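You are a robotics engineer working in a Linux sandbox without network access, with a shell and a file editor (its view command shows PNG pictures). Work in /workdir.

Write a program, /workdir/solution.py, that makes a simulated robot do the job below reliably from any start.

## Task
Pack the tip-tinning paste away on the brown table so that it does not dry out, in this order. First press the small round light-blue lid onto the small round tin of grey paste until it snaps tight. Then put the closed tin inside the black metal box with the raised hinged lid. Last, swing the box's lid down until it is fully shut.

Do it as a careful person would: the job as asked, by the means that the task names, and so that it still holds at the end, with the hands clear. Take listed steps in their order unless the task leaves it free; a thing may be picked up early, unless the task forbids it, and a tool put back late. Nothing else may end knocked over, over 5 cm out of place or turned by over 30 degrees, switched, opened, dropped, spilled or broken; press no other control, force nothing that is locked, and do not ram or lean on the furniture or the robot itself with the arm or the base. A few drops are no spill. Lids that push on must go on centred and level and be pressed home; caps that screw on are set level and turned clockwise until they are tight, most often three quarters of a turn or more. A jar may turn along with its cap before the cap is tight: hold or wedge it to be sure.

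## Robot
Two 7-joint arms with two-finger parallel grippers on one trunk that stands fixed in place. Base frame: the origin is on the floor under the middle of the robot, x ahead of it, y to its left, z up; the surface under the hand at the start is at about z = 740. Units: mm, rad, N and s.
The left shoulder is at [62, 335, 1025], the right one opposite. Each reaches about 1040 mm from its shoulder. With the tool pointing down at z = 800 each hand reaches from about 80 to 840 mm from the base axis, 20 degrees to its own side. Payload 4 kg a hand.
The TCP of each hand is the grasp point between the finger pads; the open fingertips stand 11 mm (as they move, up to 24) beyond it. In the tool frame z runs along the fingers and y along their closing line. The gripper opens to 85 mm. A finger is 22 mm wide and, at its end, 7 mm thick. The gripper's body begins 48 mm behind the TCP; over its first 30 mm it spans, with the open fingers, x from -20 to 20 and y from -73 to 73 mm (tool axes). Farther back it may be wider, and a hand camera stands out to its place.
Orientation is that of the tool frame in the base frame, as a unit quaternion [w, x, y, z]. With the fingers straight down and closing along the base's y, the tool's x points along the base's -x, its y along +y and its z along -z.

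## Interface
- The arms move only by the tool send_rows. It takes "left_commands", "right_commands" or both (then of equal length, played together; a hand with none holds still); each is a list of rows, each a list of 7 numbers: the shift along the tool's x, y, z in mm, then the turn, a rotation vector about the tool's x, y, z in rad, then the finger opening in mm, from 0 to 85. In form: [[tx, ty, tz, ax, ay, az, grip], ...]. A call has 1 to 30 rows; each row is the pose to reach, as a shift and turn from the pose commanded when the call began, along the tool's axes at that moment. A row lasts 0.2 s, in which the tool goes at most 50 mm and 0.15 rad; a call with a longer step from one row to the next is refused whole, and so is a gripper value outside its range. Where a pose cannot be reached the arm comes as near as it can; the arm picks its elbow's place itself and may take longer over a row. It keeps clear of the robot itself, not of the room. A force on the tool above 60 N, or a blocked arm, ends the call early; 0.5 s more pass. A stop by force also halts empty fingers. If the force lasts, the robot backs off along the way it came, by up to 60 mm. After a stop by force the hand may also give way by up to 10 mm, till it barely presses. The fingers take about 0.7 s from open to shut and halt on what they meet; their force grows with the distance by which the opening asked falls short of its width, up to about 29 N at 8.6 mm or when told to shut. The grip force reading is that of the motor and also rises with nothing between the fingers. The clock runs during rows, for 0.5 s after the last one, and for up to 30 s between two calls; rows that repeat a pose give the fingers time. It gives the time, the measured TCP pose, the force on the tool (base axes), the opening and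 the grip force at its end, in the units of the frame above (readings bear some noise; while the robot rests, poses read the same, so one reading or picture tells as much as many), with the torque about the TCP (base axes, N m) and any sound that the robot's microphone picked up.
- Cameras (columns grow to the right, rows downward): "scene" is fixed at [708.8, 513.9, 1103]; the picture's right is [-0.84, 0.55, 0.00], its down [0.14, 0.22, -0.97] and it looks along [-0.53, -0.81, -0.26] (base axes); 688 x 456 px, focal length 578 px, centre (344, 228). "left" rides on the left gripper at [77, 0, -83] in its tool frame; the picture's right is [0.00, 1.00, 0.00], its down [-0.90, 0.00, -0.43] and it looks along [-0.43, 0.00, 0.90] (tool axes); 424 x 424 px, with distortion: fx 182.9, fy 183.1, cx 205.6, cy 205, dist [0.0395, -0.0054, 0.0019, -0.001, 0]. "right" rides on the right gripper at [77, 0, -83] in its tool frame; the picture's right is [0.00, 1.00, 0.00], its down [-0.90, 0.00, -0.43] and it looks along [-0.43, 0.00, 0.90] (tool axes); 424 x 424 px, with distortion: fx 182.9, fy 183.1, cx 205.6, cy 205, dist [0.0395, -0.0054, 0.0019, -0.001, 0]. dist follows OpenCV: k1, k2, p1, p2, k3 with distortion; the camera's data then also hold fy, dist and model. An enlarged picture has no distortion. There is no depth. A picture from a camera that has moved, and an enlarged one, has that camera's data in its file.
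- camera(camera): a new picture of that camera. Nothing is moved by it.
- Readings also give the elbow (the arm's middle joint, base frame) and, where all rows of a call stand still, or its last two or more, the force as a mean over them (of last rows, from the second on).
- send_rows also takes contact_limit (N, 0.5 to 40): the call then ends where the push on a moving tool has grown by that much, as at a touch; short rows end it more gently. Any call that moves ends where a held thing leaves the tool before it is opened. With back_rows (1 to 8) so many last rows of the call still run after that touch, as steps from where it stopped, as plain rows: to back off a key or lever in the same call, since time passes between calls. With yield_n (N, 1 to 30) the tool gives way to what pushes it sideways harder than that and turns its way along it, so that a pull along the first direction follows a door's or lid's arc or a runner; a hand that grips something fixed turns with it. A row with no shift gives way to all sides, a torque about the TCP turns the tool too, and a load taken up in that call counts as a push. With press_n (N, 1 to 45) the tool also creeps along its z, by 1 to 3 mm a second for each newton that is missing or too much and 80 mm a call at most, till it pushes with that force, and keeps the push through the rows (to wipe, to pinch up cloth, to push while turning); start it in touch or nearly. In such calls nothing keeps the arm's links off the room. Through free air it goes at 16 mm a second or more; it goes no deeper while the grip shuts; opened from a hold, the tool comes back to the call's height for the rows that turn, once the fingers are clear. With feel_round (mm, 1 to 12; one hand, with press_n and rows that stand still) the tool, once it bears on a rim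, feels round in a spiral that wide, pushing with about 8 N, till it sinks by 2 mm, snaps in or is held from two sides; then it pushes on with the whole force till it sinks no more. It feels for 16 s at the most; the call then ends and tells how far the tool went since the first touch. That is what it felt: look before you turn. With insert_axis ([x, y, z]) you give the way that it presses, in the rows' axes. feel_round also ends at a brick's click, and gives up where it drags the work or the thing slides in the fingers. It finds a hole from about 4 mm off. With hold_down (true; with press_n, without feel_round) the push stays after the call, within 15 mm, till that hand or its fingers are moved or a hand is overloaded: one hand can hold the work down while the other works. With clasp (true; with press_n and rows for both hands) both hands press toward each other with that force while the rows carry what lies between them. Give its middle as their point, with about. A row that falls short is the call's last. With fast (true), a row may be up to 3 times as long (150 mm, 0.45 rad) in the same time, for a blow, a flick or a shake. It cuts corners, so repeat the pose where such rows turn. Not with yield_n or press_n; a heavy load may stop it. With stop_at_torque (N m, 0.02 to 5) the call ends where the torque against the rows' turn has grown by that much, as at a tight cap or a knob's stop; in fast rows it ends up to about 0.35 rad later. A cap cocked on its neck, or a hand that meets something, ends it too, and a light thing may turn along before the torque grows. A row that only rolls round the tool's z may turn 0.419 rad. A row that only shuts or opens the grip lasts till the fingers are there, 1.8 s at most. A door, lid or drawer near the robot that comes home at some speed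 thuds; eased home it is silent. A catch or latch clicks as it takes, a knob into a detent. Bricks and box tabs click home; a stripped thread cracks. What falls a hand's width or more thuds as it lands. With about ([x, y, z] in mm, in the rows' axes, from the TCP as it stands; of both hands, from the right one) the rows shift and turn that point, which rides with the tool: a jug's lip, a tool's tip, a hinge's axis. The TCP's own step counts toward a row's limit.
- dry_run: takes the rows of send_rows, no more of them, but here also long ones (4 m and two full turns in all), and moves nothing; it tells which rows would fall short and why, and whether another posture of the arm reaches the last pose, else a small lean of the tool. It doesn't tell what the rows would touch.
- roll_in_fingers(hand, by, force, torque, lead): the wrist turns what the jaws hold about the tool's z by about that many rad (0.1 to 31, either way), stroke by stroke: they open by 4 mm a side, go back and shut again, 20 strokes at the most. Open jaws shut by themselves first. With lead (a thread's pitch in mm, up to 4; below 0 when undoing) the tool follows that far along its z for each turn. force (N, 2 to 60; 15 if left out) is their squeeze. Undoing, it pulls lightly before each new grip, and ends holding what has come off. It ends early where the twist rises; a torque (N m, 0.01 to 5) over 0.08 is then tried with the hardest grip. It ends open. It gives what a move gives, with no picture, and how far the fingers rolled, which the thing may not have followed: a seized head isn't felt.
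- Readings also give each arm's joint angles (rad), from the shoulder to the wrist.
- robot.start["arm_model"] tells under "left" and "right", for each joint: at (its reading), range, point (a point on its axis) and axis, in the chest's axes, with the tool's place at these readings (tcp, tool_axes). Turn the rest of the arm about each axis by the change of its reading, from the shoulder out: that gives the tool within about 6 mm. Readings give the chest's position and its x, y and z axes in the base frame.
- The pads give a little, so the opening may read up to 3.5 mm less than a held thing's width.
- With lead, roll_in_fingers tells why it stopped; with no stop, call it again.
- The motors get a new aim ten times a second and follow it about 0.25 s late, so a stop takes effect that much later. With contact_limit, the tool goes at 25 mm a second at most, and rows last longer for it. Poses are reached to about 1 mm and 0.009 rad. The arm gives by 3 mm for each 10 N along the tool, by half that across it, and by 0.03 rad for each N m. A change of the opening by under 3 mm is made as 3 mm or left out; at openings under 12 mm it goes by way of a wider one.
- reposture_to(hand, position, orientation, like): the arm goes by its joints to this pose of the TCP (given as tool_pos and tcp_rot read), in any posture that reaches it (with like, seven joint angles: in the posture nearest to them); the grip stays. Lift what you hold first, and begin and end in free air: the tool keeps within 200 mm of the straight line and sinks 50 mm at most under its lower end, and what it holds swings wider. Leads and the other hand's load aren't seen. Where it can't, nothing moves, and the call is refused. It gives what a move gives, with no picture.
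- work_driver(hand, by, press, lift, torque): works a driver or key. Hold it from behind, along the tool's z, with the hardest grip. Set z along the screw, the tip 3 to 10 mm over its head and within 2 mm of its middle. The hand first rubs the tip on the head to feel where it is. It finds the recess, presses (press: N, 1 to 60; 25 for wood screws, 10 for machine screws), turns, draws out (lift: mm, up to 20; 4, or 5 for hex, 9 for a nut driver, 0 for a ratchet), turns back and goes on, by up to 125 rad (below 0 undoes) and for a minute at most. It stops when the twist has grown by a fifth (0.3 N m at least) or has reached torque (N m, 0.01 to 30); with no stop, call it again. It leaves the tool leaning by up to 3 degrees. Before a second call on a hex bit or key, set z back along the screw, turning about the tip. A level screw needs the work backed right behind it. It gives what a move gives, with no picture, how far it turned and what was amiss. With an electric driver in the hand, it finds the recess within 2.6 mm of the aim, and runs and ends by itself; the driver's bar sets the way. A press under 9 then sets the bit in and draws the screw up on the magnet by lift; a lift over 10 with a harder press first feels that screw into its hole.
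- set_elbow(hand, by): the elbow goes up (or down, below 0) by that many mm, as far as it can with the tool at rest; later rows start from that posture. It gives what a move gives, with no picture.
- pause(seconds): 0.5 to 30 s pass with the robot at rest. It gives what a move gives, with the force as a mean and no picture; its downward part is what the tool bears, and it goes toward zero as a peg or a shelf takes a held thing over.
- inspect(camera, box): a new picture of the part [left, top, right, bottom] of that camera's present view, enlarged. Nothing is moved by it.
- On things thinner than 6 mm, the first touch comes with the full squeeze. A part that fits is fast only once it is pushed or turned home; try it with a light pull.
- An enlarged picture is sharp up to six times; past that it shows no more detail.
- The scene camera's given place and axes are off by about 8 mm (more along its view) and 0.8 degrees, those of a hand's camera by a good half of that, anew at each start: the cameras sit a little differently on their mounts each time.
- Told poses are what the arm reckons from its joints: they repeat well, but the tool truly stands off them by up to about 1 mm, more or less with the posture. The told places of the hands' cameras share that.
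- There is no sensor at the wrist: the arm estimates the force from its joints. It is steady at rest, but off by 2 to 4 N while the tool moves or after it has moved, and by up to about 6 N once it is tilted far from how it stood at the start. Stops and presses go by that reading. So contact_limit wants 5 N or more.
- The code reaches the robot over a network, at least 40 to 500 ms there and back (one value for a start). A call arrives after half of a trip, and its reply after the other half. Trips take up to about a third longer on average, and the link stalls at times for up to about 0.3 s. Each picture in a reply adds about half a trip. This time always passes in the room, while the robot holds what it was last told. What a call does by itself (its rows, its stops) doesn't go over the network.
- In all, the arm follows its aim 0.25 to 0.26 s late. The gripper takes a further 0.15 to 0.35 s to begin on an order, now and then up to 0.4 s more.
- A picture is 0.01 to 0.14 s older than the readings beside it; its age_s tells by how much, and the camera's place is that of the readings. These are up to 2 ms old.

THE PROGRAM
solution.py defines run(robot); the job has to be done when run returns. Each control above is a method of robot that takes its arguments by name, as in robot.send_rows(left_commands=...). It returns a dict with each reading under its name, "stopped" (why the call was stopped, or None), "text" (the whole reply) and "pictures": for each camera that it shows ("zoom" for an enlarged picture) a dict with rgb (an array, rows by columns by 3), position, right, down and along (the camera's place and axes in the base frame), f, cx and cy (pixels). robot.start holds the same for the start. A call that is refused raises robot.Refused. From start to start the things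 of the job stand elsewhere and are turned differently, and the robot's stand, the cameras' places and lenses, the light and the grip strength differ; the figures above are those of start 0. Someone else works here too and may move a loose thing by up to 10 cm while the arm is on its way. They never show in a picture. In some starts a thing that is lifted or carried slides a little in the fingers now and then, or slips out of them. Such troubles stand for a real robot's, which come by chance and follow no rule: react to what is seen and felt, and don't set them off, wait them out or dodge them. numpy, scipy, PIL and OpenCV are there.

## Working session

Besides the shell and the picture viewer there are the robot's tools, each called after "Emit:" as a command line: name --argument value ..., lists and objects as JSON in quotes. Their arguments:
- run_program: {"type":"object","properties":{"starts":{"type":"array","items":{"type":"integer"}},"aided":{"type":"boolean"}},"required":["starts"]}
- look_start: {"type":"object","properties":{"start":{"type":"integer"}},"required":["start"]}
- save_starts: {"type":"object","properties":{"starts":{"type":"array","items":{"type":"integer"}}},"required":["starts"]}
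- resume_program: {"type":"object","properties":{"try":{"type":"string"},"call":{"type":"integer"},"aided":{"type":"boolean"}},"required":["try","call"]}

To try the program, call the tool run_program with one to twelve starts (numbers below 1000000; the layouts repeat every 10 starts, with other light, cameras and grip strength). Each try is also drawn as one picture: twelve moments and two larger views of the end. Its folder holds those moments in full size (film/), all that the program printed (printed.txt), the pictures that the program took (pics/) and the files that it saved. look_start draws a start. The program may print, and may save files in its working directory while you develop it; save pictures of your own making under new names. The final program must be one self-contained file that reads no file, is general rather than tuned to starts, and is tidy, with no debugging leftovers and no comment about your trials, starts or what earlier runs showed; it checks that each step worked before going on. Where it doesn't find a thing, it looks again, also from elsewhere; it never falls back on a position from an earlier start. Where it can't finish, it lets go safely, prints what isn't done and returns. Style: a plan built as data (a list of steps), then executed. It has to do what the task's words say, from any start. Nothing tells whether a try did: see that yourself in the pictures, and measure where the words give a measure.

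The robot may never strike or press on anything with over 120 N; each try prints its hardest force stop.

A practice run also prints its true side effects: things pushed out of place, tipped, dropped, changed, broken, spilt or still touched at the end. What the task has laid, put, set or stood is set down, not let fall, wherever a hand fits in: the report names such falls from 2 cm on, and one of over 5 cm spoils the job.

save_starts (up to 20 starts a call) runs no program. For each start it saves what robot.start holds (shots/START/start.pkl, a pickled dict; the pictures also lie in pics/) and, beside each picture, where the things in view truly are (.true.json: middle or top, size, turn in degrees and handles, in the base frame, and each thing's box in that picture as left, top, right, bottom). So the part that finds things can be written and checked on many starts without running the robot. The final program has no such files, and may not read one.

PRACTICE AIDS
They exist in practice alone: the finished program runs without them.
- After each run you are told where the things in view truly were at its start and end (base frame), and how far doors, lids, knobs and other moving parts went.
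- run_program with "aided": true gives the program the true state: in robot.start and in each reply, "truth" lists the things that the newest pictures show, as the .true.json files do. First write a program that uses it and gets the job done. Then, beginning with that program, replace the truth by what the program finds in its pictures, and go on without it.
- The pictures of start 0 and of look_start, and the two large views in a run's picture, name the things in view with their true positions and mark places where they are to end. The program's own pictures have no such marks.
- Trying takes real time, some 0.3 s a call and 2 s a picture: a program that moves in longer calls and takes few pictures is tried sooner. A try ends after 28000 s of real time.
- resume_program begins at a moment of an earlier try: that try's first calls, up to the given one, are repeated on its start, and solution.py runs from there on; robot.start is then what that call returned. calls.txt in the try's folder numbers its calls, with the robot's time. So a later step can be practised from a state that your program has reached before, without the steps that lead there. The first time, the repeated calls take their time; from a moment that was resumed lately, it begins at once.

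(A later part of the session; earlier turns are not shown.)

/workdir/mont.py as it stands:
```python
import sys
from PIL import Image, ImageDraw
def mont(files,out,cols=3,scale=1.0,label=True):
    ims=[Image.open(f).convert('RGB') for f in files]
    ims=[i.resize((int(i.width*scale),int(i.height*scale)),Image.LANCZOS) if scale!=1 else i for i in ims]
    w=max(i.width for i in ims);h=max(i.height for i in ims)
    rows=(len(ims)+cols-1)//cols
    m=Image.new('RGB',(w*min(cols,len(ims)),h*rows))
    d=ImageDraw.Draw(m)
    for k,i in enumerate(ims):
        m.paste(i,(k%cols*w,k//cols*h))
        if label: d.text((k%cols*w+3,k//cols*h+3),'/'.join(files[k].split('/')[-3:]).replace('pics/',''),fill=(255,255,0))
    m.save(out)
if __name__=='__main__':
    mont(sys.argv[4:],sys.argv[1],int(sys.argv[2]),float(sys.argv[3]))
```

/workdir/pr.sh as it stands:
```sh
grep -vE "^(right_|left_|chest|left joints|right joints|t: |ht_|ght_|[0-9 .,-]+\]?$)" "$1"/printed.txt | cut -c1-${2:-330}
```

Emit:
run_program --starts '[0]' --aided true

```text
start 0: the program ran to its end; ended at 108 s after 85 calls; force stops 0; side effects: none; picture: runs/004_start0/film.png
truly, at the start (base frame, mm): tip tinner tin middle [404.0, 49.0, 745.0], turned -148.0 degrees; stencil tin middle [481.0, -155.0, 761.0], turned -68.0 degrees; stencil tin lid middle [537.0, -132.0, 831.0], turned to 100.0 degrees (shut 0.0, open 110.0); tip tinner lid middle [480.0, 50.0, 743.0], turned -90.0 degrees; cotton swab middle [688.0, 179.0, 742.0], turned -138.0 degrees; cotton swab middle [726.0, 118.0, 742.0], turned -96.0 degrees; phone mainboard middle [635.0, -416.0, 746.0], turned -89.0 degrees; cross precision screwdriver middle [771.0, -10.0, 746.0], turned -6.0 degrees;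 flat precision screwdriver middle [756.0, -56.0, 746.0], turned 14.0 degrees; board tray middle [665.0, -415.0, 747.0], turned -88.0 degrees; cotton swab middle [762.0, 150.0, 742.0], turned -66.0 degrees
truly, at the end (base frame, mm): tip tinner tin middle [399.0, 51.0, 745.0], turned -149.0 degrees; stencil tin middle [481.0, -156.0, 761.0], turned -68.0 degrees; stencil tin lid middle [481.0, -156.0, 783.0], turned to -0.0 degrees (shut 0.0, open 110.0); microfibre cloth middle [703.0, -202.0, 743.0], its own corners [[605.0, -109.0, 743.0], [609.0, -295.0, 743.0], [795.0, -292.0, 743.0], [791.0, -107.0, 743.0]], 100% lying open; flat precision screwdriver middle [756.0, -56.0, 746.0], turned 14.0 degrees; phone mainboard middle [635.0, -416.0, 746.0], turned -89.0 degrees; board tray middle [665.0, -415.0, 747.0], turned -88.0 degrees; cross precision screwdriver middle [771.0, -10.0, 746.0], turned -6.0 degrees; phone mainboard middle [700.0, -414.0, 746.0], turned -86.0 degrees
truly, parts that move: stencil tin lid turns from 0 (shut) to 110 (open) degrees: 100 at the start, -0 to 100 on the way, -0 at the end
, 'now': 22.7}
[49] ang 12 t=98.2 p=[460.4, -163.1, 824.1] F=[0.3, 0.3, -0.3] M=[0.05, -0.03, 0.05] w=0.0 g=23.7 stop=None pics=[] {}
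     {'name': 'stencil tin', 'centre': [481.0, -155.0, 761.0], 'yaw': -68.0, 'tilt': 0, 'foot_top_z': [740.0, 781.0]}
     {'name': 'stencil tin lid', 'centre': [482.0, -155.0, 792.0], 'handles': [[434.0, -175.0, 802.0]], 'pivot': [528.0, -136.0, 782.0], 'now': 10.2}
[50] go t=100.9 p=[457.3, -165.0, 812.3] F=[0.5, 1.0, 2.1] M=[-0.14, 0.02, -0.01] w=0.0 g=19.4 stop=stopped in row 10 (left hand): the force on the tool changed by as much as was asked; the commanded pose now lies on the row's line, as far along as the tool got pics=[] {}
     {'name': 'stencil tin', 'centre': [481.0, -155.0, 761.0], 'yaw': -68.0, 'tilt': 0, 'foot_top_z': [740.0, 781.0]}
     {'name': 'stencil tin lid', 'centre': [481.0, -156.0, 785.0], 'handles': [[432.0, -175.0, 788.0]], 'pivot': [528.0, -137.0, 782.0], 'now': 2.3}
[51] still t=102.8 p=[457.0, -165.1, 808.9] F=[-1.0, 3.5, 9.8] M=[0.0, 0.11, 0.02] w=0.0 g=19.0 stop=None pics=[] {'heard': 'click'}
     {'name': 'stencil tin', 'centre': [481.0, -155.0, 761.0], 'yaw': -68.0, 'tilt': 0, 'foot_top_z': [740.0, 781.0]}
     {'name': 'stencil tin lid', 'centre': [481.0, -156.0, 783.0], 'handles': [[432.0, -176.0, 783.0]], 'pivot': [528.0, -137.0, 782.0], 'now': -0.0}
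[52] still t=104.6 p=[457.0, -165.2, 808.8] F=[-2.3, 6.1, 19.6] M=[0.06, 0.15, 0.01] w=0.0 g=18.9 stop=None pics=[] {}
     {'name': 'stencil tin', 'centre': [481.0, -156.0, 761.0], 'yaw': -68.0, 'tilt': 0, 'foot_top_z': [740.0, 781.0]}
     {'name': 'stencil tin lid', 'centre': [481.0, -156.0, 783.0], 'handles': [[432.0, -176.0, 783.0]], 'pivot': [528.0, -137.0, 782.0], 'now': -0.0}
[53] still t=106.5 p=[457.0, -165.2, 808.7] F=[-4.9, 9.6, 29.8] M=[0.12, 0.24, 0.0] w=0.0 g=19.5 stop=None pics=[] {}
     {'name': 'stencil tin', 'centre': [481.0, -156.0, 761.0], 'yaw': -68.0, 'tilt': 0, 'foot_top_z': [740.0, 781.0]}
     {'name': 'stencil tin lid', 'centre': [481.0, -156.0, 783.0], 'handles': [[432.0, -176.0, 783.0]], 'pivot': [528.0, -137.0, 782.0], 'now': -0.0}
[54] go t=107.8 p=[457.1, -165.1, 887.8] F=[1.4, 0.4, -0.7] M=[0.03, 0.06, -0.04] w=0.0 g=23.6 stop=None pics=[] {}
     {'name': 'stencil tin', 'centre': [481.0, -156.0, 761.0], 'yaw': -68.0, 'tilt': 0, 'foot_top_z': [740.0, 781.0]}
     {'name': 'stencil tin lid', 'centre': [481.0, -156.0, 783.0], 'handles': [[432.0, -176.0, 783.0]], 'pivot': [528.0, -137.0, 782.0], 'now': -0.0}
```

```bash
cd /workdir; sh pr.sh runs/004_start0 | sed 's/the force on the tool changed.*tool got/CONTACT/; s/pics=\[\]//'; python3 mont.py v/a.png 4 0.8 $(ls runs/004_start0/pics/*zoom.png runs/004_start0/pics/*left.png)
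```

```text
[1] go t=2.5 p=[400.6, -519.5, 1099.9] F=[0.1, 1.7, 0.8] M=[-0.16, -0.07, -0.17] w=85.2 g=0.1 stop=None  {}
[2] go t=4.5 p=[480.4, 49.7, 799.6] F=[0.2, 0.0, -0.2] M=[0.18, -0.01, 0.04] w=50.4 g=0.0 stop=None  {}
[3] go t=6.1 p=[479.9, 50.0, 765.8] F=[1.1, 0.0, 0.0] M=[0.18, 0.11, 0.15] w=50.4 g=0.1 stop=None  {}
[4] still t=7.4 p=[479.9, 49.9, 765.9] F=[1.0, 0.3, 0.2] M=[0.15, 0.1, 0.16] w=34.4 g=28.8 stop=None  {}
[5] go t=8.4 p=[479.6, 50.7, 789.4] F=[2.1, 1.5, -2.1] M=[-0.1, 0.25, 0.03] w=34.4 g=29.6 stop=None  {}
[6] go t=9.6 p=[408.9, 48.5, 782.4] F=[0.8, 0.0, -1.2] M=[-0.01, 0.03, 0.08] w=34.4 g=29.0 stop=None  {}
[7] off (4, 0) t=12.3 p=[407.9, 48.5, 775.3] F=[0.2, 0.7, 0.5] M=[-0.09, -0.04, 0.1] w=34.4 g=28.5 stop=stopped in row 11 (left hand): CONTACT  {}
[8] still t=13.8 p=[408.4, 48.0, 775.2] F=[-0.4, 1.3, 6.2] M=[-0.03, 0.01, 0.09] w=34.4 g=28.9 stop=None  {}
     {'name': 'tip tinner lid', 'centre': [409.0, 49.0, 752.0], 'yaw': -90.0, 'tilt': 1, 'foot_top_z': [749.0, 756.0]}
     {'name': 'tip tinner tin', 'centre': [404.0, 49.0, 745.0], 'yaw': -148.0, 'tilt': 0, 'foot_top_z': [740.0, 750.0]}
[9] go t=14.7 p=[408.1, 48.4, 785.0] F=[0.3, 1.1, -0.3] M=[-0.1, -0.05, 0.09] w=34.4 g=28.2 stop=None  {}
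[10] go t=15.4 p=[407.0, 49.1, 781.1] F=[-0.3, 0.1, -1.1] M=[-0.02, -0.08, 0.12] w=34.4 g=28.3 stop=None  {}
[11] off (3, 0) t=18.1 p=[406.9, 49.4, 775.3] F=[-0.4, 1.7, 0.1] M=[-0.21, -0.13, 0.08] w=34.4 g=28.8 stop=stopped in row 10 (left hand): CONTACT  {}
[12] still t=19.5 p=[407.4, 48.9, 775.1] F=[-1.2, 2.6, 6.2] M=[-0.2, -0.05, 0.09] w=34.4 g=28.7 stop=None  {}
     {'name': 'tip tinner lid', 'centre': [408.0, 49.0, 752.0], 'yaw': -90.0, 'tilt': 2, 'foot_top_z': [749.0, 756.0]}
     {'name': 'tip tinner tin', 'centre': [404.0, 49.0, 745.0], 'yaw': -148.0, 'tilt': 0, 'foot_top_z': [740.0, 749.0]}
[13] go t=20.3 p=[407.0, 49.0, 784.7] F=[1.5, -1.0, -2.0] M=[0.07, 0.12, 0.07] w=34.4 g=29.0 stop=None  {}
[14] go t=21.1 p=[404.7, 51.9, 781.1] F=[1.1, -1.1, 0.1] M=[0.0, 0.06, 0.07] w=34.4 g=29.1 stop=None  {}
[15] off (0, 2.5) t=23.9 p=[404.6, 51.6, 775.4] F=[1.3, -0.4, -1.6] M=[-0.1, 0.22, -0.02] w=34.4 g=28.8 stop=stopped in row 11 (left hand): CONTACT  {}
[16] still t=25.3 p=[405.0, 51.2, 775.3] F=[0.2, 1.3, 6.7] M=[-0.13, 0.29, -0.01] w=34.4 g=28.5 stop=None  {}
     {'name': 'tip tinner lid', 'centre': [405.0, 51.0, 752.0], 'yaw': -90.0, 'tilt': 0, 'foot_top_z': [749.0, 756.0]}
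     {'name': 'tip tinner tin', 'centre': [404.0, 49.0, 745.0], 'yaw': -148.0, 'tilt': 0, 'foot_top_z': [740.0, 750.0]}
[17] go t=26.2 p=[403.7, 51.8, 783.7] F=[1.4, 0.0, 0.3] M=[-0.13, 0.15, -0.02] w=34.4 g=29.0 stop=None  {}
[18] go t=27.0 p=[406.6, 49.2, 781.3] F=[0.4, 0.3, -0.6] M=[-0.18, -0.01, 0.02] w=34.4 g=28.8 stop=None  {}
[19] off (2, 0) t=29.3 p=[406.6, 48.7, 775.3] F=[0.9, 0.1, 2.0] M=[-0.11, 0.04, 0.04] w=34.4 g=29.0 stop=stopped in row 9 (left hand): CONTACT  {}
[20] still t=30.7 p=[406.8, 48.5, 775.2] F=[0.4, 0.5, 5.9] M=[-0.13, 0.07, 0.03] w=34.4 g=29.2 stop=None  {}
     {'name': 'tip tinner lid', 'centre': [407.0, 49.0, 752.0], 'yaw': -90.0, 'tilt': 1, 'foot_top_z': [749.0, 756.0]}
     {'name': 'tip tinner tin', 'centre': [404.0, 49.0, 745.0], 'yaw': -148.0, 'tilt': 0, 'foot_top_z': [740.0, 750.0]}
[21] go t=31.5 p=[406.6, 48.7, 784.5] F=[0.7, -1.3, 0.8] M=[0.12, -0.03, -0.05] w=34.4 g=28.8 stop=None  {}
[22] go t=32.3 p=[403.5, 50.4, 782.1] F=[0.2, -0.2, -1.3] M=[0.09, -0.05, 0.05] w=34.4 g=28.3 stop=None  {}
[23] off (0, 1.5) t=35.0 p=[403.8, 50.5, 774.2] F=[0.9, -0.7, 1.0] M=[0.28, 0.04, -0.01] w=34.4 g=28.7 stop=stopped in row 11 (left hand): CONTACT  {}
[24] still t=36.4 p=[404.2, 50.0, 774.0] F=[1.3, -0.8, 5.0] M=[0.32, 0.07, 0.0] w=34.4 g=28.8 stop=None  {}
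     {'name': 'tip tinner lid', 'centre': [405.0, 50.0, 751.0], 'yaw': -90.0, 'tilt': 0, 'foot_top_z': [748.0, 754.0]}
     {'name': 'tip tinner tin', 'centre': [404.0, 50.0, 745.0], 'yaw': -148.0, 'tilt': 0, 'foot_top_z': [740.0, 750.0]}
[25] go t=37.2 p=[403.7, 50.4, 782.9] F=[-0.1, 0.0, -0.5] M=[0.18, -0.16, -0.05] w=34.4 g=29.0 stop=None  {}
[26] go t=38.1 p=[403.5, 51.9, 783.0] F=[0.4, 0.7, -0.1] M=[0.08, -0.1, -0.03] w=34.4 g=28.6 stop=None  {}
[27] off (1, 0) t=41.0 p=[404.0, 52.1, 775.8] F=[1.6, 0.3, 1.1] M=[0.12, 0.13, 0.04] w=34.4 g=29.3 stop=stopped in row 12 (left hand): CONTACT  {}
[28] still t=42.4 p=[404.2, 51.9, 775.7] F=[0.5, 1.3, 6.7] M=[0.07, 0.13, 0.05] w=34.4 g=28.9 stop=None  {}
     {'name': 'tip tinner lid', 'centre': [404.0, 52.0, 752.0], 'yaw': -90.0, 'tilt': 1, 'foot_top_z': [749.0, 756.0]}
     {'name': 'tip tinner tin', 'centre': [403.0, 51.0, 745.0], 'yaw': -149.0, 'tilt': 0, 'foot_top_z': [740.0, 750.0]}
[29] go t=43.3 p=[404.1, 52.1, 784.9] F=[1.0, -1.1, -0.7] M=[0.28, 0.04, 0.01] w=34.4 g=28.6 stop=None  {}
[30] go t=44.1 p=[405.9, 51.1, 782.2] F=[-0.3, -1.6, 0.4] M=[0.42, -0.11, 0.05] w=34.4 g=28.6 stop=None  {}
[31] go t=47.1 p=[405.9, 51.4, 775.6] F=[0.0, -0.6, 0.6] M=[0.28, -0.09, 0.15] w=34.4 g=28.8 stop=stopped in row 12 (left hand): CONTACT  {}
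[32] still t=64.3 p=[406.2, 50.2, 774.1] F=[1.8, 2.2, 7.4] M=[0.13, 0.13, 0.0] w=34.4 g=28.5 stop=None  {}
the left tool went since the first touch: [-0.2, -0.8, -1.3]
     {'name': 'tip tinner lid', 'centre': [406.0, 51.0, 751.0], 'yaw': -89.0, 'tilt': 11, 'foot_top_z': [745.0, 757.0]}
     {'name': 'tip tinner tin', 'centre': [399.0, 51.0, 745.0], 'yaw': -150.0, 'tilt': 0, 'foot_top_z': [740.0, 749.0]}
[33] go t=66.7 p=[404.8, 50.5, 920.0] F=[-0.4, -1.0, -0.3] M=[0.35, -0.23, 0.06] w=34.4 g=28.7 stop=None  {}
     {'name': 'tip tinner lid', 'centre': [405.0, 51.0, 897.0], 'yaw': -91.0, 'tilt': 12, 'foot_top_z': [890.0, 903.0]}
     {'name': 'tip tinner tin', 'centre': [399.0, 51.0, 745.0], 'yaw': -149.0, 'tilt': 0, 'foot_top_z': [740.0, 749.0]}
[34] go t=68.9 p=[471.4, -159.2, 919.7] F=[-0.2, 0.9, -1.7] M=[-0.15, -0.08, 0.08] w=34.4 g=28.8 stop=None  {}
[35] go t=71.5 p=[472.3, -158.3, 790.5] F=[1.0, 0.1, -0.7] M=[0.04, 0.03, -0.02] w=34.4 g=29.2 stop=None  {}
[36] go t=74.9 p=[471.5, -159.4, 770.2] F=[0.0, 0.0, -0.3] M=[0.1, -0.13, 0.02] w=34.4 g=28.8 stop=stopped in row 14 (left hand): CONTACT  {}
     {'name': 'tip tinner lid', 'centre': [471.0, -159.0, 747.0], 'yaw': -67.0, 'tilt': 0, 'foot_top_z': [744.0, 750.0]}
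     {'name': 'tip tinner tin', 'centre': [399.0, 51.0, 745.0], 'yaw': -149.0, 'tilt': 0, 'foot_top_z': [740.0, 749.0]}
[37] still t=76.3 p=[471.7, -158.3, 770.0] F=[-0.4, -0.2, -0.3] M=[0.12, -0.19, 0.01] w=48.0 g=0.0 stop=None  {}
[38] go t=78.7 p=[472.8, -158.9, 939.7] F=[0.6, 0.1, -0.9] M=[0.15, 0.04, -0.06] w=48.0 g=0.1 stop=None  {}
     {'name': 'tip tinner lid', 'centre': [472.0, -158.0, 747.0], 'yaw': -67.0, 'tilt': 0, 'foot_top_z': [744.0, 750.0]}
     {'name': 'tip tinner tin', 'centre': [399.0, 51.0, 745.0], 'yaw': -149.0, 'tilt': 0, 'foot_top_z': [740.0, 749.0]}
[39] still t=80.3 p=[473.1, -158.9, 939.8] F=[0.6, 0.0, -0.3] M=[0.15, 0.06, -0.05] w=0.0 g=22.9 stop=None  {}
[40] go t=81.6 p=[567.6, -118.0, 940.1] F=[-0.5, 0.7, 0.4] M=[0.03, -0.23, -0.07] w=0.0 g=23.4 stop=None  {}
[41] go t=83.0 p=[569.7, -119.0, 890.5] F=[1.3, 0.1, -0.8] M=[0.04, 0.15, -0.01] w=0.0 g=23.7 stop=None  {}
[42] ang 105 t=84.5 p=[556.8, -123.6, 888.4] F=[0.7, 1.4, -0.3] M=[-0.16, 0.09, 0.09] w=0.0 g=23.6 stop=None  {}
     {'name': 'stencil tin', 'centre': [481.0, -155.0, 761.0], 'yaw': -68.0, 'tilt': 0, 'foot_top_z': [740.0, 781.0]}
     {'name': 'stencil tin lid', 'centre': [536.0, -133.0, 831.0], 'handles': [[544.0, -130.0, 883.0]], 'pivot': [528.0, -136.0, 782.0], 'now': 99.0}
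[43] ang 95 t=86.2 p=[544.3, -129.0, 890.9] F=[1.6, 0.3, -0.5] M=[0.05, 0.16, 0.02] w=0.0 g=22.9 stop=None  {}
     {'name': 'stencil tin', 'centre': [481.0, -155.0, 761.0], 'yaw': -68.0, 'tilt': 0, 'foot_top_z': [740.0, 781.0]}
     {'name': 'stencil tin lid', 'centre': [531.0, -135.0, 832.0], 'handles': [[533.0, -134.0, 885.0]], 'pivot': [528.0, -136.0, 782.0], 'now': 92.3}
[44] ang 85 t=88.1 p=[529.7, -134.7, 890.4] F=[0.3, 0.9, -0.8] M=[0.02, -0.09, 0.0] w=0.0 g=23.1 stop=None  {}
     {'name': 'stencil tin', 'centre': [481.0, -155.0, 761.0], 'yaw': -68.0, 'tilt': 0, 'foot_top_z': [740.0, 781.0]}
     {'name': 'stencil tin lid', 'centre': [523.0, -138.0, 832.0], 'handles': [[516.0, -141.0, 884.0]], 'pivot': [528.0, -136.0, 782.0], 'now': 82.1}
[45] ang 70 t=90.2 p=[510.7, -142.8, 886.6] F=[-0.4, 0.5, 0.1] M=[-0.05, -0.25, 0.04] w=0.0 g=23.1 stop=None  {}
     {'name': 'stencil tin', 'centre': [481.0, -155.0, 761.0], 'yaw': -68.0, 'tilt': 0, 'foot_top_z': [740.0, 781.0]}
     {'name': 'stencil tin lid', 'centre': [511.0, -143.0, 829.0], 'handles': [[493.0, -151.0, 878.0]], 'pivot': [528.0, -136.0, 782.0], 'now': 67.8}
[46] ang 55 t=92.2 p=[492.3, -150.4, 875.4] F=[0.3, 0.0, -0.8] M=[0.03, -0.11, 0.02] w=0.0 g=23.6 stop=None  {}
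     {'name': 'stencil tin', 'centre': [481.0, -155.0, 761.0], 'yaw': -68.0, 'tilt': 0, 'foot_top_z': [740.0, 781.0]}
     {'name': 'stencil tin lid', 'centre': [500.0, -148.0, 822.0], 'handles': [[470.0, -160.0, 864.0]], 'pivot': [528.0, -136.0, 782.0], 'now': 51.8}
[47] ang 40 t=94.3 p=[476.4, -156.7, 860.4] F=[1.6, 1.4, -1.5] M=[-0.16, 0.1, 0.05] w=0.0 g=23.2 stop=None  {}
     {'name': 'stencil tin', 'centre': [481.0, -155.0, 761.0], 'yaw': -68.0, 'tilt': 0, 'foot_top_z': [740.0, 781.0]}
     {'name': 'stencil tin lid', 'centre': [491.0, -151.0, 813.0], 'handles': [[452.0, -167.0, 845.0]], 'pivot': [528.0, -136.0, 782.0], 'now': 37.0}
[48] ang 25 t=96.3 p=[466.3, -161.6, 841.5] F=[-0.3, 0.3, -0.2] M=[0.11, -0.14, 0.09] w=0.0 g=23.6 stop=None  {}
     {'name': 'stencil tin', 'centre': [481.0, -155.0, 761.0], 'yaw': -68.0, 'tilt': 0, 'foot_top_z': [740.0, 781.0]}
     {'name': 'stencil tin lid', 'centre': [485.0, -154.0, 803.0], 'handles': [[440.0, -172.0, 823.0]], 'pivot': [528.0, -136.0, 782.0], 'now': 22.7}
[49] ang 12 t=98.2 p=[460.4, -163.1, 824.1] F=[0.3, 0.3, -0.3] M=[0.05, -0.03, 0.05] w=0.0 g=23.7 stop=None  {}
     {'name': 'stencil tin', 'centre': [481.0, -155.0, 761.0], 'yaw': -68.0, 'tilt': 0, 'foot_top_z': [740.0, 781.0]}
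     {'name': 'stencil tin lid', 'centre': [482.0, -155.0, 792.0], 'handles': [[434.0, -175.0, 802.0]], 'pivot': [528.0, -136.0, 782.0], 'now': 10.2}
[50] go t=100.9 p=[457.3, -165.0, 812.3] F=[0.5, 1.0, 2.1] M=[-0.14, 0.02, -0.01] w=0.0 g=19.4 stop=stopped in row 10 (left hand): CONTACT  {}
     {'name': 'stencil tin', 'centre': [481.0, -155.0, 761.0], 'yaw': -68.0, 'tilt': 0, 'foot_top_z': [740.0, 781.0]}
     {'name': 'stencil tin lid', 'centre': [481.0, -156.0, 785.0], 'handles': [[432.0, -175.0, 788.0]], 'pivot': [528.0, -137.0, 782.0], 'now': 2.3}
[51] still t=102.8 p=[457.0, -165.1, 808.9] F=[-1.0, 3.5, 9.8] M=[0.0, 0.11, 0.02] w=0.0 g=19.0 stop=None  {'heard': 'click'}
     {'name': 'stencil tin', 'centre': [481.0, -155.0, 761.0], 'yaw': -68.0, 'tilt': 0, 'foot_top_z': [740.0, 781.0]}
     {'name': 'stencil tin lid', 'centre': [481.0, -156.0, 783.0], 'handles': [[432.0, -176.0, 783.0]], 'pivot': [528.0, -137.0, 782.0], 'now': -0.0}
[52] still t=104.6 p=[457.0, -165.2, 808.8] F=[-2.3, 6.1, 19.6] M=[0.06, 0.15, 0.01] w=0.0 g=18.9 stop=None  {}
     {'name': 'stencil tin', 'centre': [481.0, -156.0, 761.0], 'yaw': -68.0, 'tilt': 0, 'foot_top_z': [740.0, 781.0]}
     {'name': 'stencil tin lid', 'centre': [481.0, -156.0, 783.0], 'handles': [[432.0, -176.0, 783.0]], 'pivot': [528.0, -137.0, 782.0], 'now': -0.0}
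[53] still t=106.5 p=[457.0, -165.2, 808.7] F=[-4.9, 9.6, 29.8] M=[0.12, 0.24, 0.0] w=0.0 g=19.5 stop=None  {}
     {'name': 'stencil tin', 'centre': [481.0, -156.0, 761.0], 'yaw': -68.0, 'tilt': 0, 'foot_top_z': [740.0, 781.0]}
     {'name': 'stencil tin lid', 'centre': [481.0, -156.0, 783.0], 'handles': [[432.0, -176.0, 783.0]], 'pivot': [528.0, -137.0, 782.0], 'now': -0.0}
[54] go t=107.8 p=[457.1, -165.1, 887.8] F=[1.4, 0.4, -0.7] M=[0.03, 0.06, -0.04] w=0.0 g=23.6 stop=None  {}
     {'name': 'stencil tin', 'centre': [481.0, -156.0, 761.0], 'yaw': -68.0, 'tilt': 0, 'foot_top_z': [740.0, 781.0]}
     {'name': 'stencil tin lid', 'centre': [481.0, -156.0, 783.0], 'handles': [[432.0, -176.0, 783.0]], 'pivot': [528.0, -137.0, 782.0], 'now': -0.0}
```

View /workdir/v/a.png

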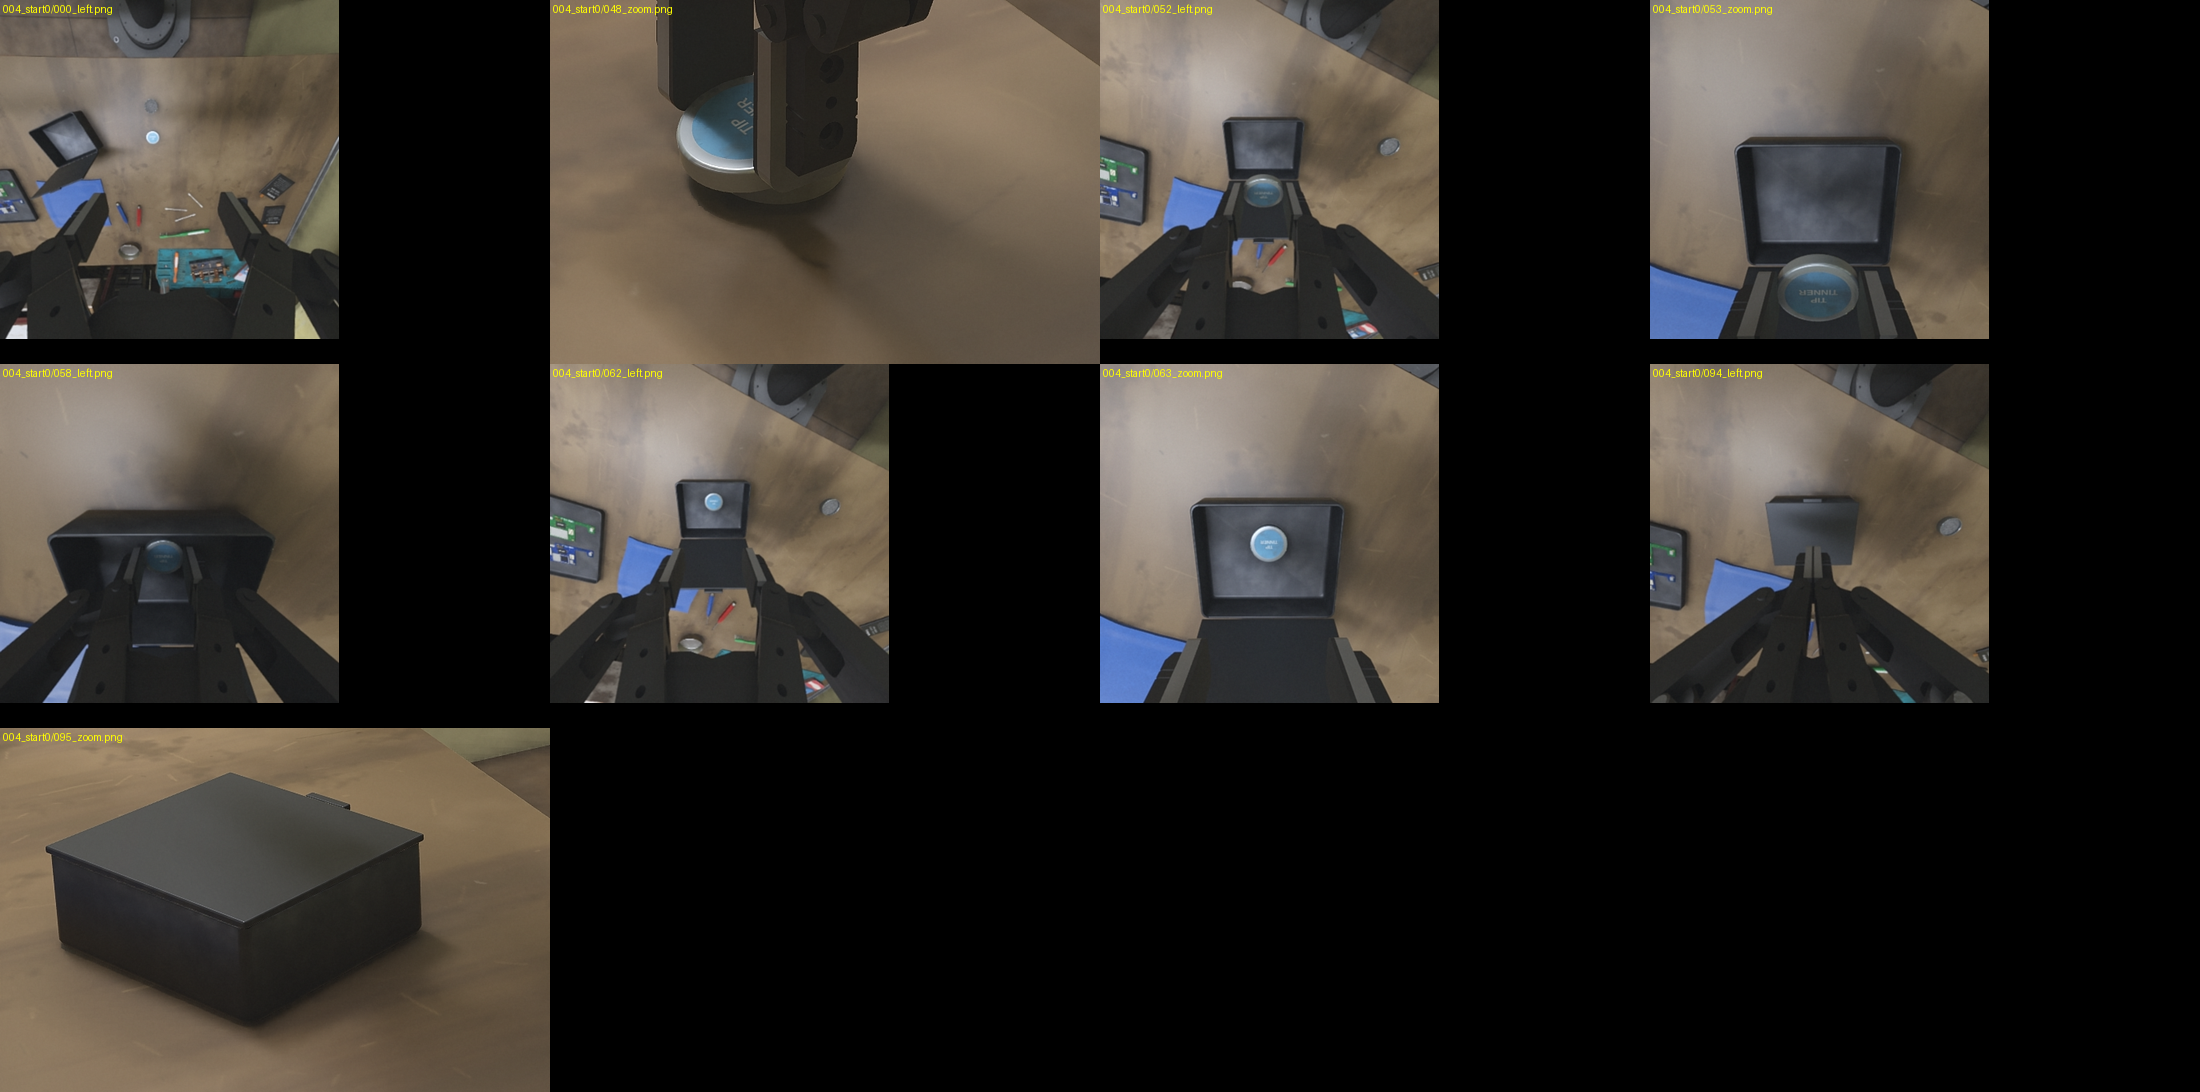

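```bash
cd /workdir; mkdir -p src; cat > src/a_head.py <<'E'
"""Close the tin of tip-tinning paste, put it into the black box and shut the box.

Units are mm, rad and N, in the robot's base frame. The tool always points straight down, so a
tool pose is (x, y, z, yaw), where yaw is the direction of the tool's x axis (the camera's side).
"""
from collections import namedtuple

import cv2
import numpy as np
from scipy import ndimage
from scipy.optimize import least_squares
from scipy.sparse import coo_matrix
from scipy.sparse.csgraph import dijkstra
from scipy.spatial.transform import Rotation

UP = np.array([0.0, 0.0, 1.0])
HANDS = ("left", "right")
TABLE_GUESS = 740.0

# The things.
LID_RADIUS, LID_HEIGHT, LABEL_RADIUS = 17.5, 6.0, 13.5
TIN_RADIUS, TIN_HEIGHT = 15.5, 9.5
CLOSED_HEIGHT = 12.7
BOX_WIDTH, BOX_DEPTH, BOX_HEIGHT, BOX_FLOOR = 120.0, 100.0, 42.0, 4.0
FLAP_WIDTH, FLAP_LENGTH, FLAP_THICKNESS = 124.0, 103.0, 2.7

# The robot.
SHOULDER = {"left": np.array([62.0, 335.0]), "right": np.array([62.0, -335.0])}
CAMERA_PLACE = np.array([77.0, 0.0, -83.0])
REACH = (230.0, 700.0)
WRIST_RANGE = np.radians([178.0, 542.0])


class Trouble(Exception):
    """Something did not go as planned; the step may be tried again."""


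def wrap(angle):
    return (angle + np.pi) % (2 * np.pi) - np.pi


def heading(yaw):
    return np.array([np.cos(yaw), np.sin(yaw), 0.0])


def tool_axes(yaw):
    c, s = np.cos(yaw), np.sin(yaw)
    return np.array([[c, s, 0.0], [s, -c, 0.0], [0.0, 0.0, -1.0]])


def fingertip(opening):
    """How far the fingertips stand beyond the TCP."""
    return float(np.interp(opening, [0, 20, 35, 42, 48, 60, 85], [24.1, 24.1, 23.2, 22.4, 21.4, 18.8, 11.0]))
E
cat > src/b_geom.py <<'E'


# ---------------------------------------------------------------- the box and the room for the hand

class Box(namedtuple("Box", "x y facing flap table")):
    """The box: its middle, the direction from its hinge to its front, and the angle of its lid (the flap)."""

    @property
    def middle(self):
        return np.array([self.x, self.y, self.table])

    @property
    def front(self):
        return heading(self.facing)

    @property
    def side(self):
        return heading(self.facing + np.pi / 2)

    @property
    def hinge(self):
        return self.middle - self.front * BOX_DEPTH / 2 + UP * BOX_HEIGHT

    def body_block(self):
        """A block is (middle, axes as rows, half sizes)."""
        half = np.array([BOX_DEPTH, BOX_WIDTH, BOX_HEIGHT]) / 2
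        return self.middle + UP * half[2], np.array([self.front, self.side, UP]), half

    def flap_block(self, extra=0.0):
        along = self.front * np.cos(self.flap) + UP * np.sin(self.flap)
        outward = UP * np.cos(self.flap) - self.front * np.sin(self.flap)
        half = np.array([FLAP_LENGTH + extra, FLAP_WIDTH, FLAP_THICKNESS]) / 2
        return self.hinge + along * (half[0] - 1) + outward * half[2], np.array([along, self.side, outward]), half

    def obstacles(self):
        middle, axes, half = self.body_block()
        blocks = [self.flap_block(extra=6.0)]
        for axis in (0, 1):
            wall = half.copy()
            wall[axis] = 1.0
            blocks += [(middle + sign * (half[axis] - 1) * axes[axis], axes, wall) for sign in (-1, 1)]
        return blocks

    def contains(self, point):
        offset = point - self.middle
        return abs(offset @ self.front) < BOX_DEPTH / 2 and abs(offset @ self.side) < BOX_WIDTH / 2


def disc_block(top, table):
    """A block round a tin or a lid whose top has its middle at that point."""
    half = np.array([LID_RADIUS - 1, LID_RADIUS - 1, (top[2] - table) / 2])
    return top - UP * half[2], np.eye(3), half


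def hand_spheres(opening, holding=False):
    """The hand as spheres (x, y, z, radius) in the tool frame."""
    tip, gap = fingertip(opening), opening / 2
    spheres = [(0, 0, -65, 30), (0, 0, -110, 42), (0, 0, -150, 48), (82, 0, -103, 24), (55, 0, -115, 12)]
    for s in (-1, 1):
        spheres += [(x, s * (gap + 4), tip - 5, 5.5) for x in (-6, 6)]
        spheres += [(x, s * (gap + 7), tip - up, 9) for x in (-4, 4) for up in (16, 28, 38)]
        low, high = np.array([0, s * (gap + 12), tip - 50]), np.array([0, s * (49 + 0.11 * opening), -68])
        spheres += [(*(low + (high - low) * k), 18) for k in (0, 0.33, 0.67, 1)]
        spheres += [(0, s * 30, -80, 24), (-40, s * 8, -98, 20), (-40, s * 8, -115, 20), (62, s * 25, -151, 26)]
    if holding:
        spheres += [(14 * np.cos(a), 14 * np.sin(a), tip - 2, 4) for a in np.arange(8) * np.pi / 4]
    return np.array(spheres, float)


def distance_to(blocks, points):
    nearest = np.full(points.shape[:-1], np.inf)
    for middle, axes, half in blocks:
        outside = np.maximum(np.abs((points - middle) @ axes.T) - half, 0)
        nearest = np.minimum(nearest, np.linalg.norm(outside, axis=-1))
    return nearest


def placed(poses, points):
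    """Points of the tool frame in the base frame, for each of many poses."""
    poses = np.asarray(poses, float)[..., None, :]
    c, s = np.cos(poses[..., 3]), np.sin(poses[..., 3])
    x, y, z = points[:, 0], points[:, 1], points[:, 2]
    return np.stack([poses[..., 0] + c * x + s * y, poses[..., 1] + s * x - c * y, poses[..., 2] - z], axis=-1)


def clearance(poses, spheres, blocks):
    return (distance_to(blocks, placed(poses, spheres)) - spheres[:, 3]).min(axis=-1)


def wrist_angle(hand, poses):
    """The yaw counted from the direction in which the arm stretches."""
    offset = poses[..., :2] - SHOULDER[hand]
    return poses[..., 3] - np.arctan2(offset[..., 1], offset[..., 0])


def strain(hand, places):
    """How awkward a place is for an arm; above 1 it is out of reach."""
    offset = np.asarray(places, float)[..., :2] - SHOULDER[hand]
    distance = np.linalg.norm(offset, axis=-1)
    across = np.arctan2(-offset[..., 1] * np.sign(SHOULDER[hand][1]), offset[..., 0])
    return np.maximum.reduce([distance / REACH[1], REACH[0] / distance, across / np.radians(72)])


def in_range(hand, poses):
    wrist = wrist_angle(hand, poses)
    return (strain(hand, poses) <= 1) & (wrist >= WRIST_RANGE[0]) & (wrist <= WRIST_RANGE[1])


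def span(start, end, step, turn_step):
    """Evenly spaced poses after the start, up to the end."""
    change = np.asarray(end, float) - start
    count = int(np.ceil(max(np.linalg.norm(change[:3]) / step, abs(change[3]) / turn_step, 1)))
    return start + change * (np.arange(1, count + 1) / count)[:, None]


def low_route(hand, start, end, spheres, blocks, near_edge):
    """Waypoints from one pose to another of the same height that go round the obstacles, or None."""
    margin = min(18.0, clearance(np.array([start, end]), spheres, blocks).min() - 1)

    def free(poses):
        return in_range(hand, poses) & (clearance(poses, spheres, blocks) >= margin)

    def straight(a, b):
        return free(span(a, b, 5, 0.05)[:-1]).all()

    if straight(start, end):
        return [end]
    axes = np.arange(250, 760, 20.0), np.arange(-560, 570, 20.0), np.radians(np.arange(105, 620, 15.0))
    x, y, yaw = np.meshgrid(*axes, indexing="ij")
    nodes = np.stack([x, y, np.full(x.shape, end[2]), yaw], axis=-1).reshape(-1, 4)
    usable = in_range(hand, nodes)
    usable[usable] = clearance(nodes[usable], spheres, blocks) >= max(margin, 12)
    index = np.arange(len(nodes)).reshape(x.shape)
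    pairs = [(index[:-1], index[1:]), (index[:, :-1], index[:, 1:]), (index[..., :-1], index[..., 1:]),
             (index[:-1, :-1], index[1:, 1:]), (index[:-1, 1:], index[1:, :-1])]
    links = np.concatenate([np.column_stack([a.ravel(), b.ravel()]) for a, b in pairs])
    links = links[usable[links].all(axis=1)]
    scale = np.array([1, 1, 0, 40.0])
    for k, pose in enumerate((start, end)):
        nearest = np.argsort(np.where(usable, np.linalg.norm((nodes - pose) * scale, axis=1), np.inf))[:40]
        reached = [(len(nodes) + k, n) for n in nearest if straight(pose, nodes[n])]
        links = np.vstack([links, np.array(reached, int).reshape(-1, 2)])
    nodes = np.vstack([nodes, start, end])
    a, b = nodes[links[:, 0]], nodes[links[:, 1]]
    cost = np.linalg.norm((a - b) * scale, axis=1) * (1 + np.maximum(near_edge - a[:, 0], 0) / 25) + 1e-3
    graph = coo_matrix((cost, links.T), shape=(len(nodes),) * 2)
    length, before = dijkstra(graph, directed=False, indices=len(nodes) - 1, return_predecessors=True)
    chain = [len(nodes) - 2]
    if not np.isfinite(length[chain[0]]):
        return None
    while before[chain[-1]] >= 0:
        chain.append(before[chain[-1]])
    route, at = [], 0
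    while at < len(chain) - 1:
        at = next((k for k in range(len(chain) - 1, at + 1, -1) if straight(nodes[chain[at]], nodes[chain[k]])), at + 1)
        route.append(nodes[chain[at]])
    return route
E
cat > src/dev_collect.py <<'E'


import pickle, time
class Arm:
    def __init__(s, job, hand):
        s.job, s.hand, s.opening = job, hand, 85.0
        s.yaw = np.pi
    @property
    def position(s): return np.array(s.job.now[s.hand + '_tool_pos'], float)
    @property
    def axes(s):
        w,x,y,z = s.job.now[s.hand + '_tcp_rot']; return Rotation.from_quat([x,y,z,w]).as_matrix()
    @property
    def pose(s):
        a=s.axes; s.yaw += wrap(np.arctan2(a[1,0],a[0,0])-s.yaw); return np.append(s.position,s.yaw)
    def move(s,*ways,step=40,opening=None,tag='',**k):
        if opening is not None: s.opening=opening
        poses=[];at=s.pose
        for w in ways:
            poses+=list(span(at,w,step,0.14)); at=np.array(w,float)
        for i in range(0,len(poses),20):
            p,A=s.position,s.axes
            rows=[[*map(float,A.T@(q[:3]-p)),*map(float,Rotation.from_matrix(A.T@tool_axes(q[3])).as_rotvec()),float(s.opening)] for q in poses[i:i+20]]
            r=s.send(rows,tag,**k); s.pose
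            if r['stopped']: break
        return r
    def send(s,rows,tag='',**k):
        r=s.job.robot.send_rows(**{s.hand+'_commands':rows},**k); s.job.now.update(r); h=s.hand
        print(f"{tag:8s} {h[0]} t={r['t']} p={r[h+'_tool_pos']} yaw={np.degrees(s.pose[3]):.0f} F={r[h+'_ft_force']} w={r[h+'_gripper_width']} g={r[h+'_grasp_force']} q7={r[h+'_joint angles'][6]} el={r[h+'_elbow']} heard={r.get('heard')} stop={(r['stopped'] or '')[:150]}", [k for k in r if not k.startswith(('left','right','chest')) and k not in('stopped','text','t','truth','pictures','heard')] or '')
        return r
    def still(s,n=1,opening=None,tag='',**k):
        if opening is not None: s.opening=opening
        return s.send([[0,0,0,0,0,0,float(s.opening)]]*n,tag,**k)
class Job: pass
def run(robot):
    J=Job(); J.robot=robot; J.now=dict(robot.start); arms={h:Arm(J,h) for h in HANDS}
    T={}; data=[]; TZ=740.
    def note(r):
        for t in r.get('truth',[]):
            if 'tin' in t['name']:
                o=T.get(t['name'])
                if o and 'centre' in o and np.linalg.norm(np.subtract(o['centre'],t['centre']))>4: print('   MOVED',t['name'],o['centre'],t['centre'],t.get('tilt'))
                T[t['name']]=t
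    note(robot.start)
    def rec(tag,r,arm):
        note(r)
        pic=list(r['pictures'].values())[0]
        data.append(dict(tag=tag,pic=pic,hand=arm.hand,now={k:v for k,v in J.now.items() if k not in('pictures','truth','text','arm_model')},truth=dict(T)))
    def shot(tag,arm,cam=None): rec(tag,robot.camera(camera=cam or arm.hand),arm)
    def zoom(tag,arm,P,r=30):
        A=arm.axes; c=arm.position+A@CAMERA_PLACE; d=A.T@(np.array(P,float)-c)
        x,y,z=d[1],d@[-.903,0,-.43],d@[-.43,0,.903]
        k=1+0.0395*(x*x+y*y)/z/z
        u,v=205.6+182.9*x/z*k,205+183.1*y/z*k; h=max(35,183*r/z)
        rec(tag,robot.inspect(camera=arm.hand,box=[int(max(0,u-h)),int(max(0,v-h)),int(min(424,u+h)),int(min(424,v+h))]),arm)
    C=lambda n: np.array(T[n]['centre'],float)
    LID,TIN='tip tinner lid','tip tinner tin'
    def box():
        c=C('stencil tin'); f=c-np.array(T['stencil tin lid']['pivot']); return Box(c[0],c[1],np.arctan2(f[1],f[0]),np.radians(T['stencil tin lid']['now']),TZ)
    def choose(*P):
        h=min(HANDS,key=lambda h:max(strain(h,p) for p in P)); o=arms['left' if h=='right' else 'right']
        o.move([330,430*np.sign(SHOULDER[o.hand][1]),1100,np.pi],tag='park'); shot('park',o)
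        return arms[h]
    def best_yaw(arm,places,spheres,blocks,near):
        yaws=np.radians(np.arange(100,620,5.))
        poses=np.array([[[*p,y] for p in places] for y in yaws])
        w=wrist_angle(arm.hand,poses)
        cost=-np.minimum(clearance(poses,spheres,blocks).min(1),30)+2*abs(yaws-near)+1000*(~in_range(arm.hand,poses)).any(1)+20*np.maximum(abs(w-2*np.pi).max(1)-np.radians(160),0)
        i=cost.argmin(); print('yaw',np.degrees(yaws[i]),'clear',clearance(poses[i],spheres,blocks).min()); return yaws[i]
    def pick(arm,name,top,near):
        P=C(name); yaw=best_yaw(arm,[[P[0],P[1],z] for z in (765,800,840,880)],hand_spheres(50),box().obstacles(),near)
        p=arm.pose; arm.move([p[0],p[1],max(p[2],930),p[3]],[P[0],P[1],930,yaw],opening=50,tag='over')
        shot('high_full',arm); zoom('high_lid',arm,C(LID))
        if top<10:
            sgn=1 if wrist_angle(arm.hand,arm.pose)<2*np.pi else -1
            for d in (1.6,0.8):
                P=C(name); arm.move([P[0],P[1],930,yaw+sgn*d],tag='cal'); zoom('high_lid',arm,C(LID)); 
                if d>1: shot('high_full',arm)
                if np.linalg.norm(C(TIN)-C(LID))<130: zoom('high_tin',arm,C(TIN))
        P=C(name); yaw=best_yaw(arm,[[P[0],P[1],z] for z in (765,800,840,880)],hand_spheres(50),box().obstacles(),yaw)
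        arm.move([P[0],P[1],930,yaw],[P[0],P[1],805,yaw],step=25,tag='down'); zoom('mid_lid',arm,C(LID)); shot('mid_full',arm)
        if np.linalg.norm(C(name)-P)>3: return pick(arm,name,top,yaw)
        arm.move([P[0],P[1],775,yaw],step=15)
        arm.move([P[0],P[1],750,yaw],step=2,contact_limit=6,tag='touch')
        z=arm.position[2]; arm.move([P[0],P[1],z+3.5,yaw]); zoom('low_lid',arm,C(LID))
        arm.still(opening=20,tag='grip'); zoom('held_lid',arm,C(LID))
        return yaw
    def carry(arm,end):
        p=arm.pose; p[2]=end[2]; arm.move(p,step=10,tag='lift')
        t0=time.process_time()
        route=low_route(arm.hand,p,np.array(end,float),hand_spheres(35,True),box().obstacles(),min(p[0],end[0],box().x-60)-10)
        print('route',None if route is None else np.round(route,1).tolist(),time.process_time()-t0)
        return arm.move(*route,step=20,tag='carry')
    try:
        if LID not in T:
            arms['left'].move([400,150,1100,np.pi]); shot('park',arms['left'])
        arm=choose(C(LID),C(TIN))
        yaw=pick(arm,LID,6,np.pi)
        P=C(TIN)
        yaws=np.radians(np.arange(100,620,5.))
        poses=np.array([[[P[0]-d*np.cos(y),P[1]-d*np.sin(y),z,y] for d,z in((0,772),(38,788))] for y in yaws])
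        cost=-np.minimum(clearance(poses,hand_spheres(45,True),box().obstacles()).min(1),30)+2*abs(yaws-yaw)+1000*(~in_range(arm.hand,poses)).any(1)+20*np.maximum(abs(wrist_angle(arm.hand,poses)-2*np.pi).max(1)-np.radians(160),0)
        yaw=yaws[cost.argmin()]
        r=carry(arm,poses[cost.argmin(),1])
        shot('pair_full',arm)
        if arm.job.now[arm.hand+'_gripper_width']<30: print('LOST',T[LID]); shot('lost',arm,'scene'); print(T[LID]); return
        for d in (38,60,77):
            P=C(TIN); arm.move([P[0]-d*np.cos(yaw),P[1]-d*np.sin(yaw),788,yaw],step=15)
            zoom(f'pair_tin{d}',arm,C(TIN),26)
            if d==38: zoom('pair_lid',arm,C(LID),26); zoom('pair_both',arm,(C(LID)+C(TIN))/2,45)
        P=C(TIN); arm.move([P[0],P[1],788,yaw],[P[0],P[1],781,yaw],step=15); zoom('pre_lid',arm,C(LID),26)
        e=C(TIN)-C(LID); p=arm.pose; print('err',e,T[LID])
        if np.abs(e[:2]).max()>1.5: p[:2]+=e[:2]
        else: p[:2]=P[:2]+0.5*(e[:2]+p[:2]-P[:2])
        arm.move([p[0],p[1],765,yaw],step=1,contact_limit=6,tag='nest'); zoom('nest_lid',arm,C(LID),26); print(T[LID],T[TIN])
        for f in (8,12,16,20,25,30,37,45):
            r=arm.still(6,press_n=f,tag=f'press{f}')
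            if r.get('heard'): break
        zoom('snap_lid',arm,C(LID),26); print(T[LID],T[TIN])
        arm.still(opening=50,tag='open')
        p=arm.pose; p[2]=930; arm.move(p,step=25); zoom('high_lid',arm,C(LID))
        arm=choose(C(TIN),C('stencil tin'))
        B=box(); P=B.middle+B.front*10
        ybox=best_yaw(arm,[[P[0],P[1],z] for z in (769,790,815,850)],hand_spheres(45),B.obstacles()[:1],2*np.pi)
        arm.move([*arm.position[:2],max(arm.position[2],950),arm.yaw],[P[0],P[1],950,ybox],tag='boxlook'); shot('box_full',arm); shot('scene',arm,'scene')
        yaw=pick(arm,TIN,12,ybox)
        B=box(); P=B.middle+B.front*10
        r=carry(arm,[P[0],P[1],825,ybox]); shot('overbox_full',arm); zoom('held_lid',arm,C(LID)); print(T[LID],T[TIN])
        if arm.job.now[arm.hand+'_gripper_width']<30: print('LOST'); shot('lost',arm,'scene'); return
        arm.move([P[0],P[1],780,ybox],step=10)
        arm.move([P[0],P[1],760,ybox],step=2,contact_limit=6,tag='set')
        arm.still(opening=45,tag='open')
        arm.move([P[0],P[1],950,ybox],step=25); shot('box_full',arm); zoom('inbox_lid',arm,C(LID))
        B=box(); P=B.hinge-B.front*45
        arm.move([P[0],P[1],950,ybox],opening=0); shot('box_full',arm)
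        arm.move([P[0],P[1],891,ybox],step=20)
        ways=[[*(B.hinge+B.front*(85*np.cos(a)-11)+UP*(85*np.sin(a)+24)),ybox] for a in np.radians(np.arange(105,9,-5))]
        arm.move(*ways,step=10,tag='swing')
        P=B.hinge+B.front*80
        arm.move([P[0],P[1],800,ybox],step=2,contact_limit=6,tag='touch')
        for f in (6,9,12,16,20,25,30,37,45):
            r=arm.still(6,press_n=f,tag=f'press{f}')
            if r.get('heard'): break
        p=arm.pose;p[2]=950; arm.move(p,opening=0); shot('box_full',arm)
    finally:
        pickle.dump(data,open('data.pkl','wb'))
E
cat src/a_head.py src/b_geom.py src/dev_collect.py > solution.py; python3 -c "import solution"
```

```text
(no output)
```

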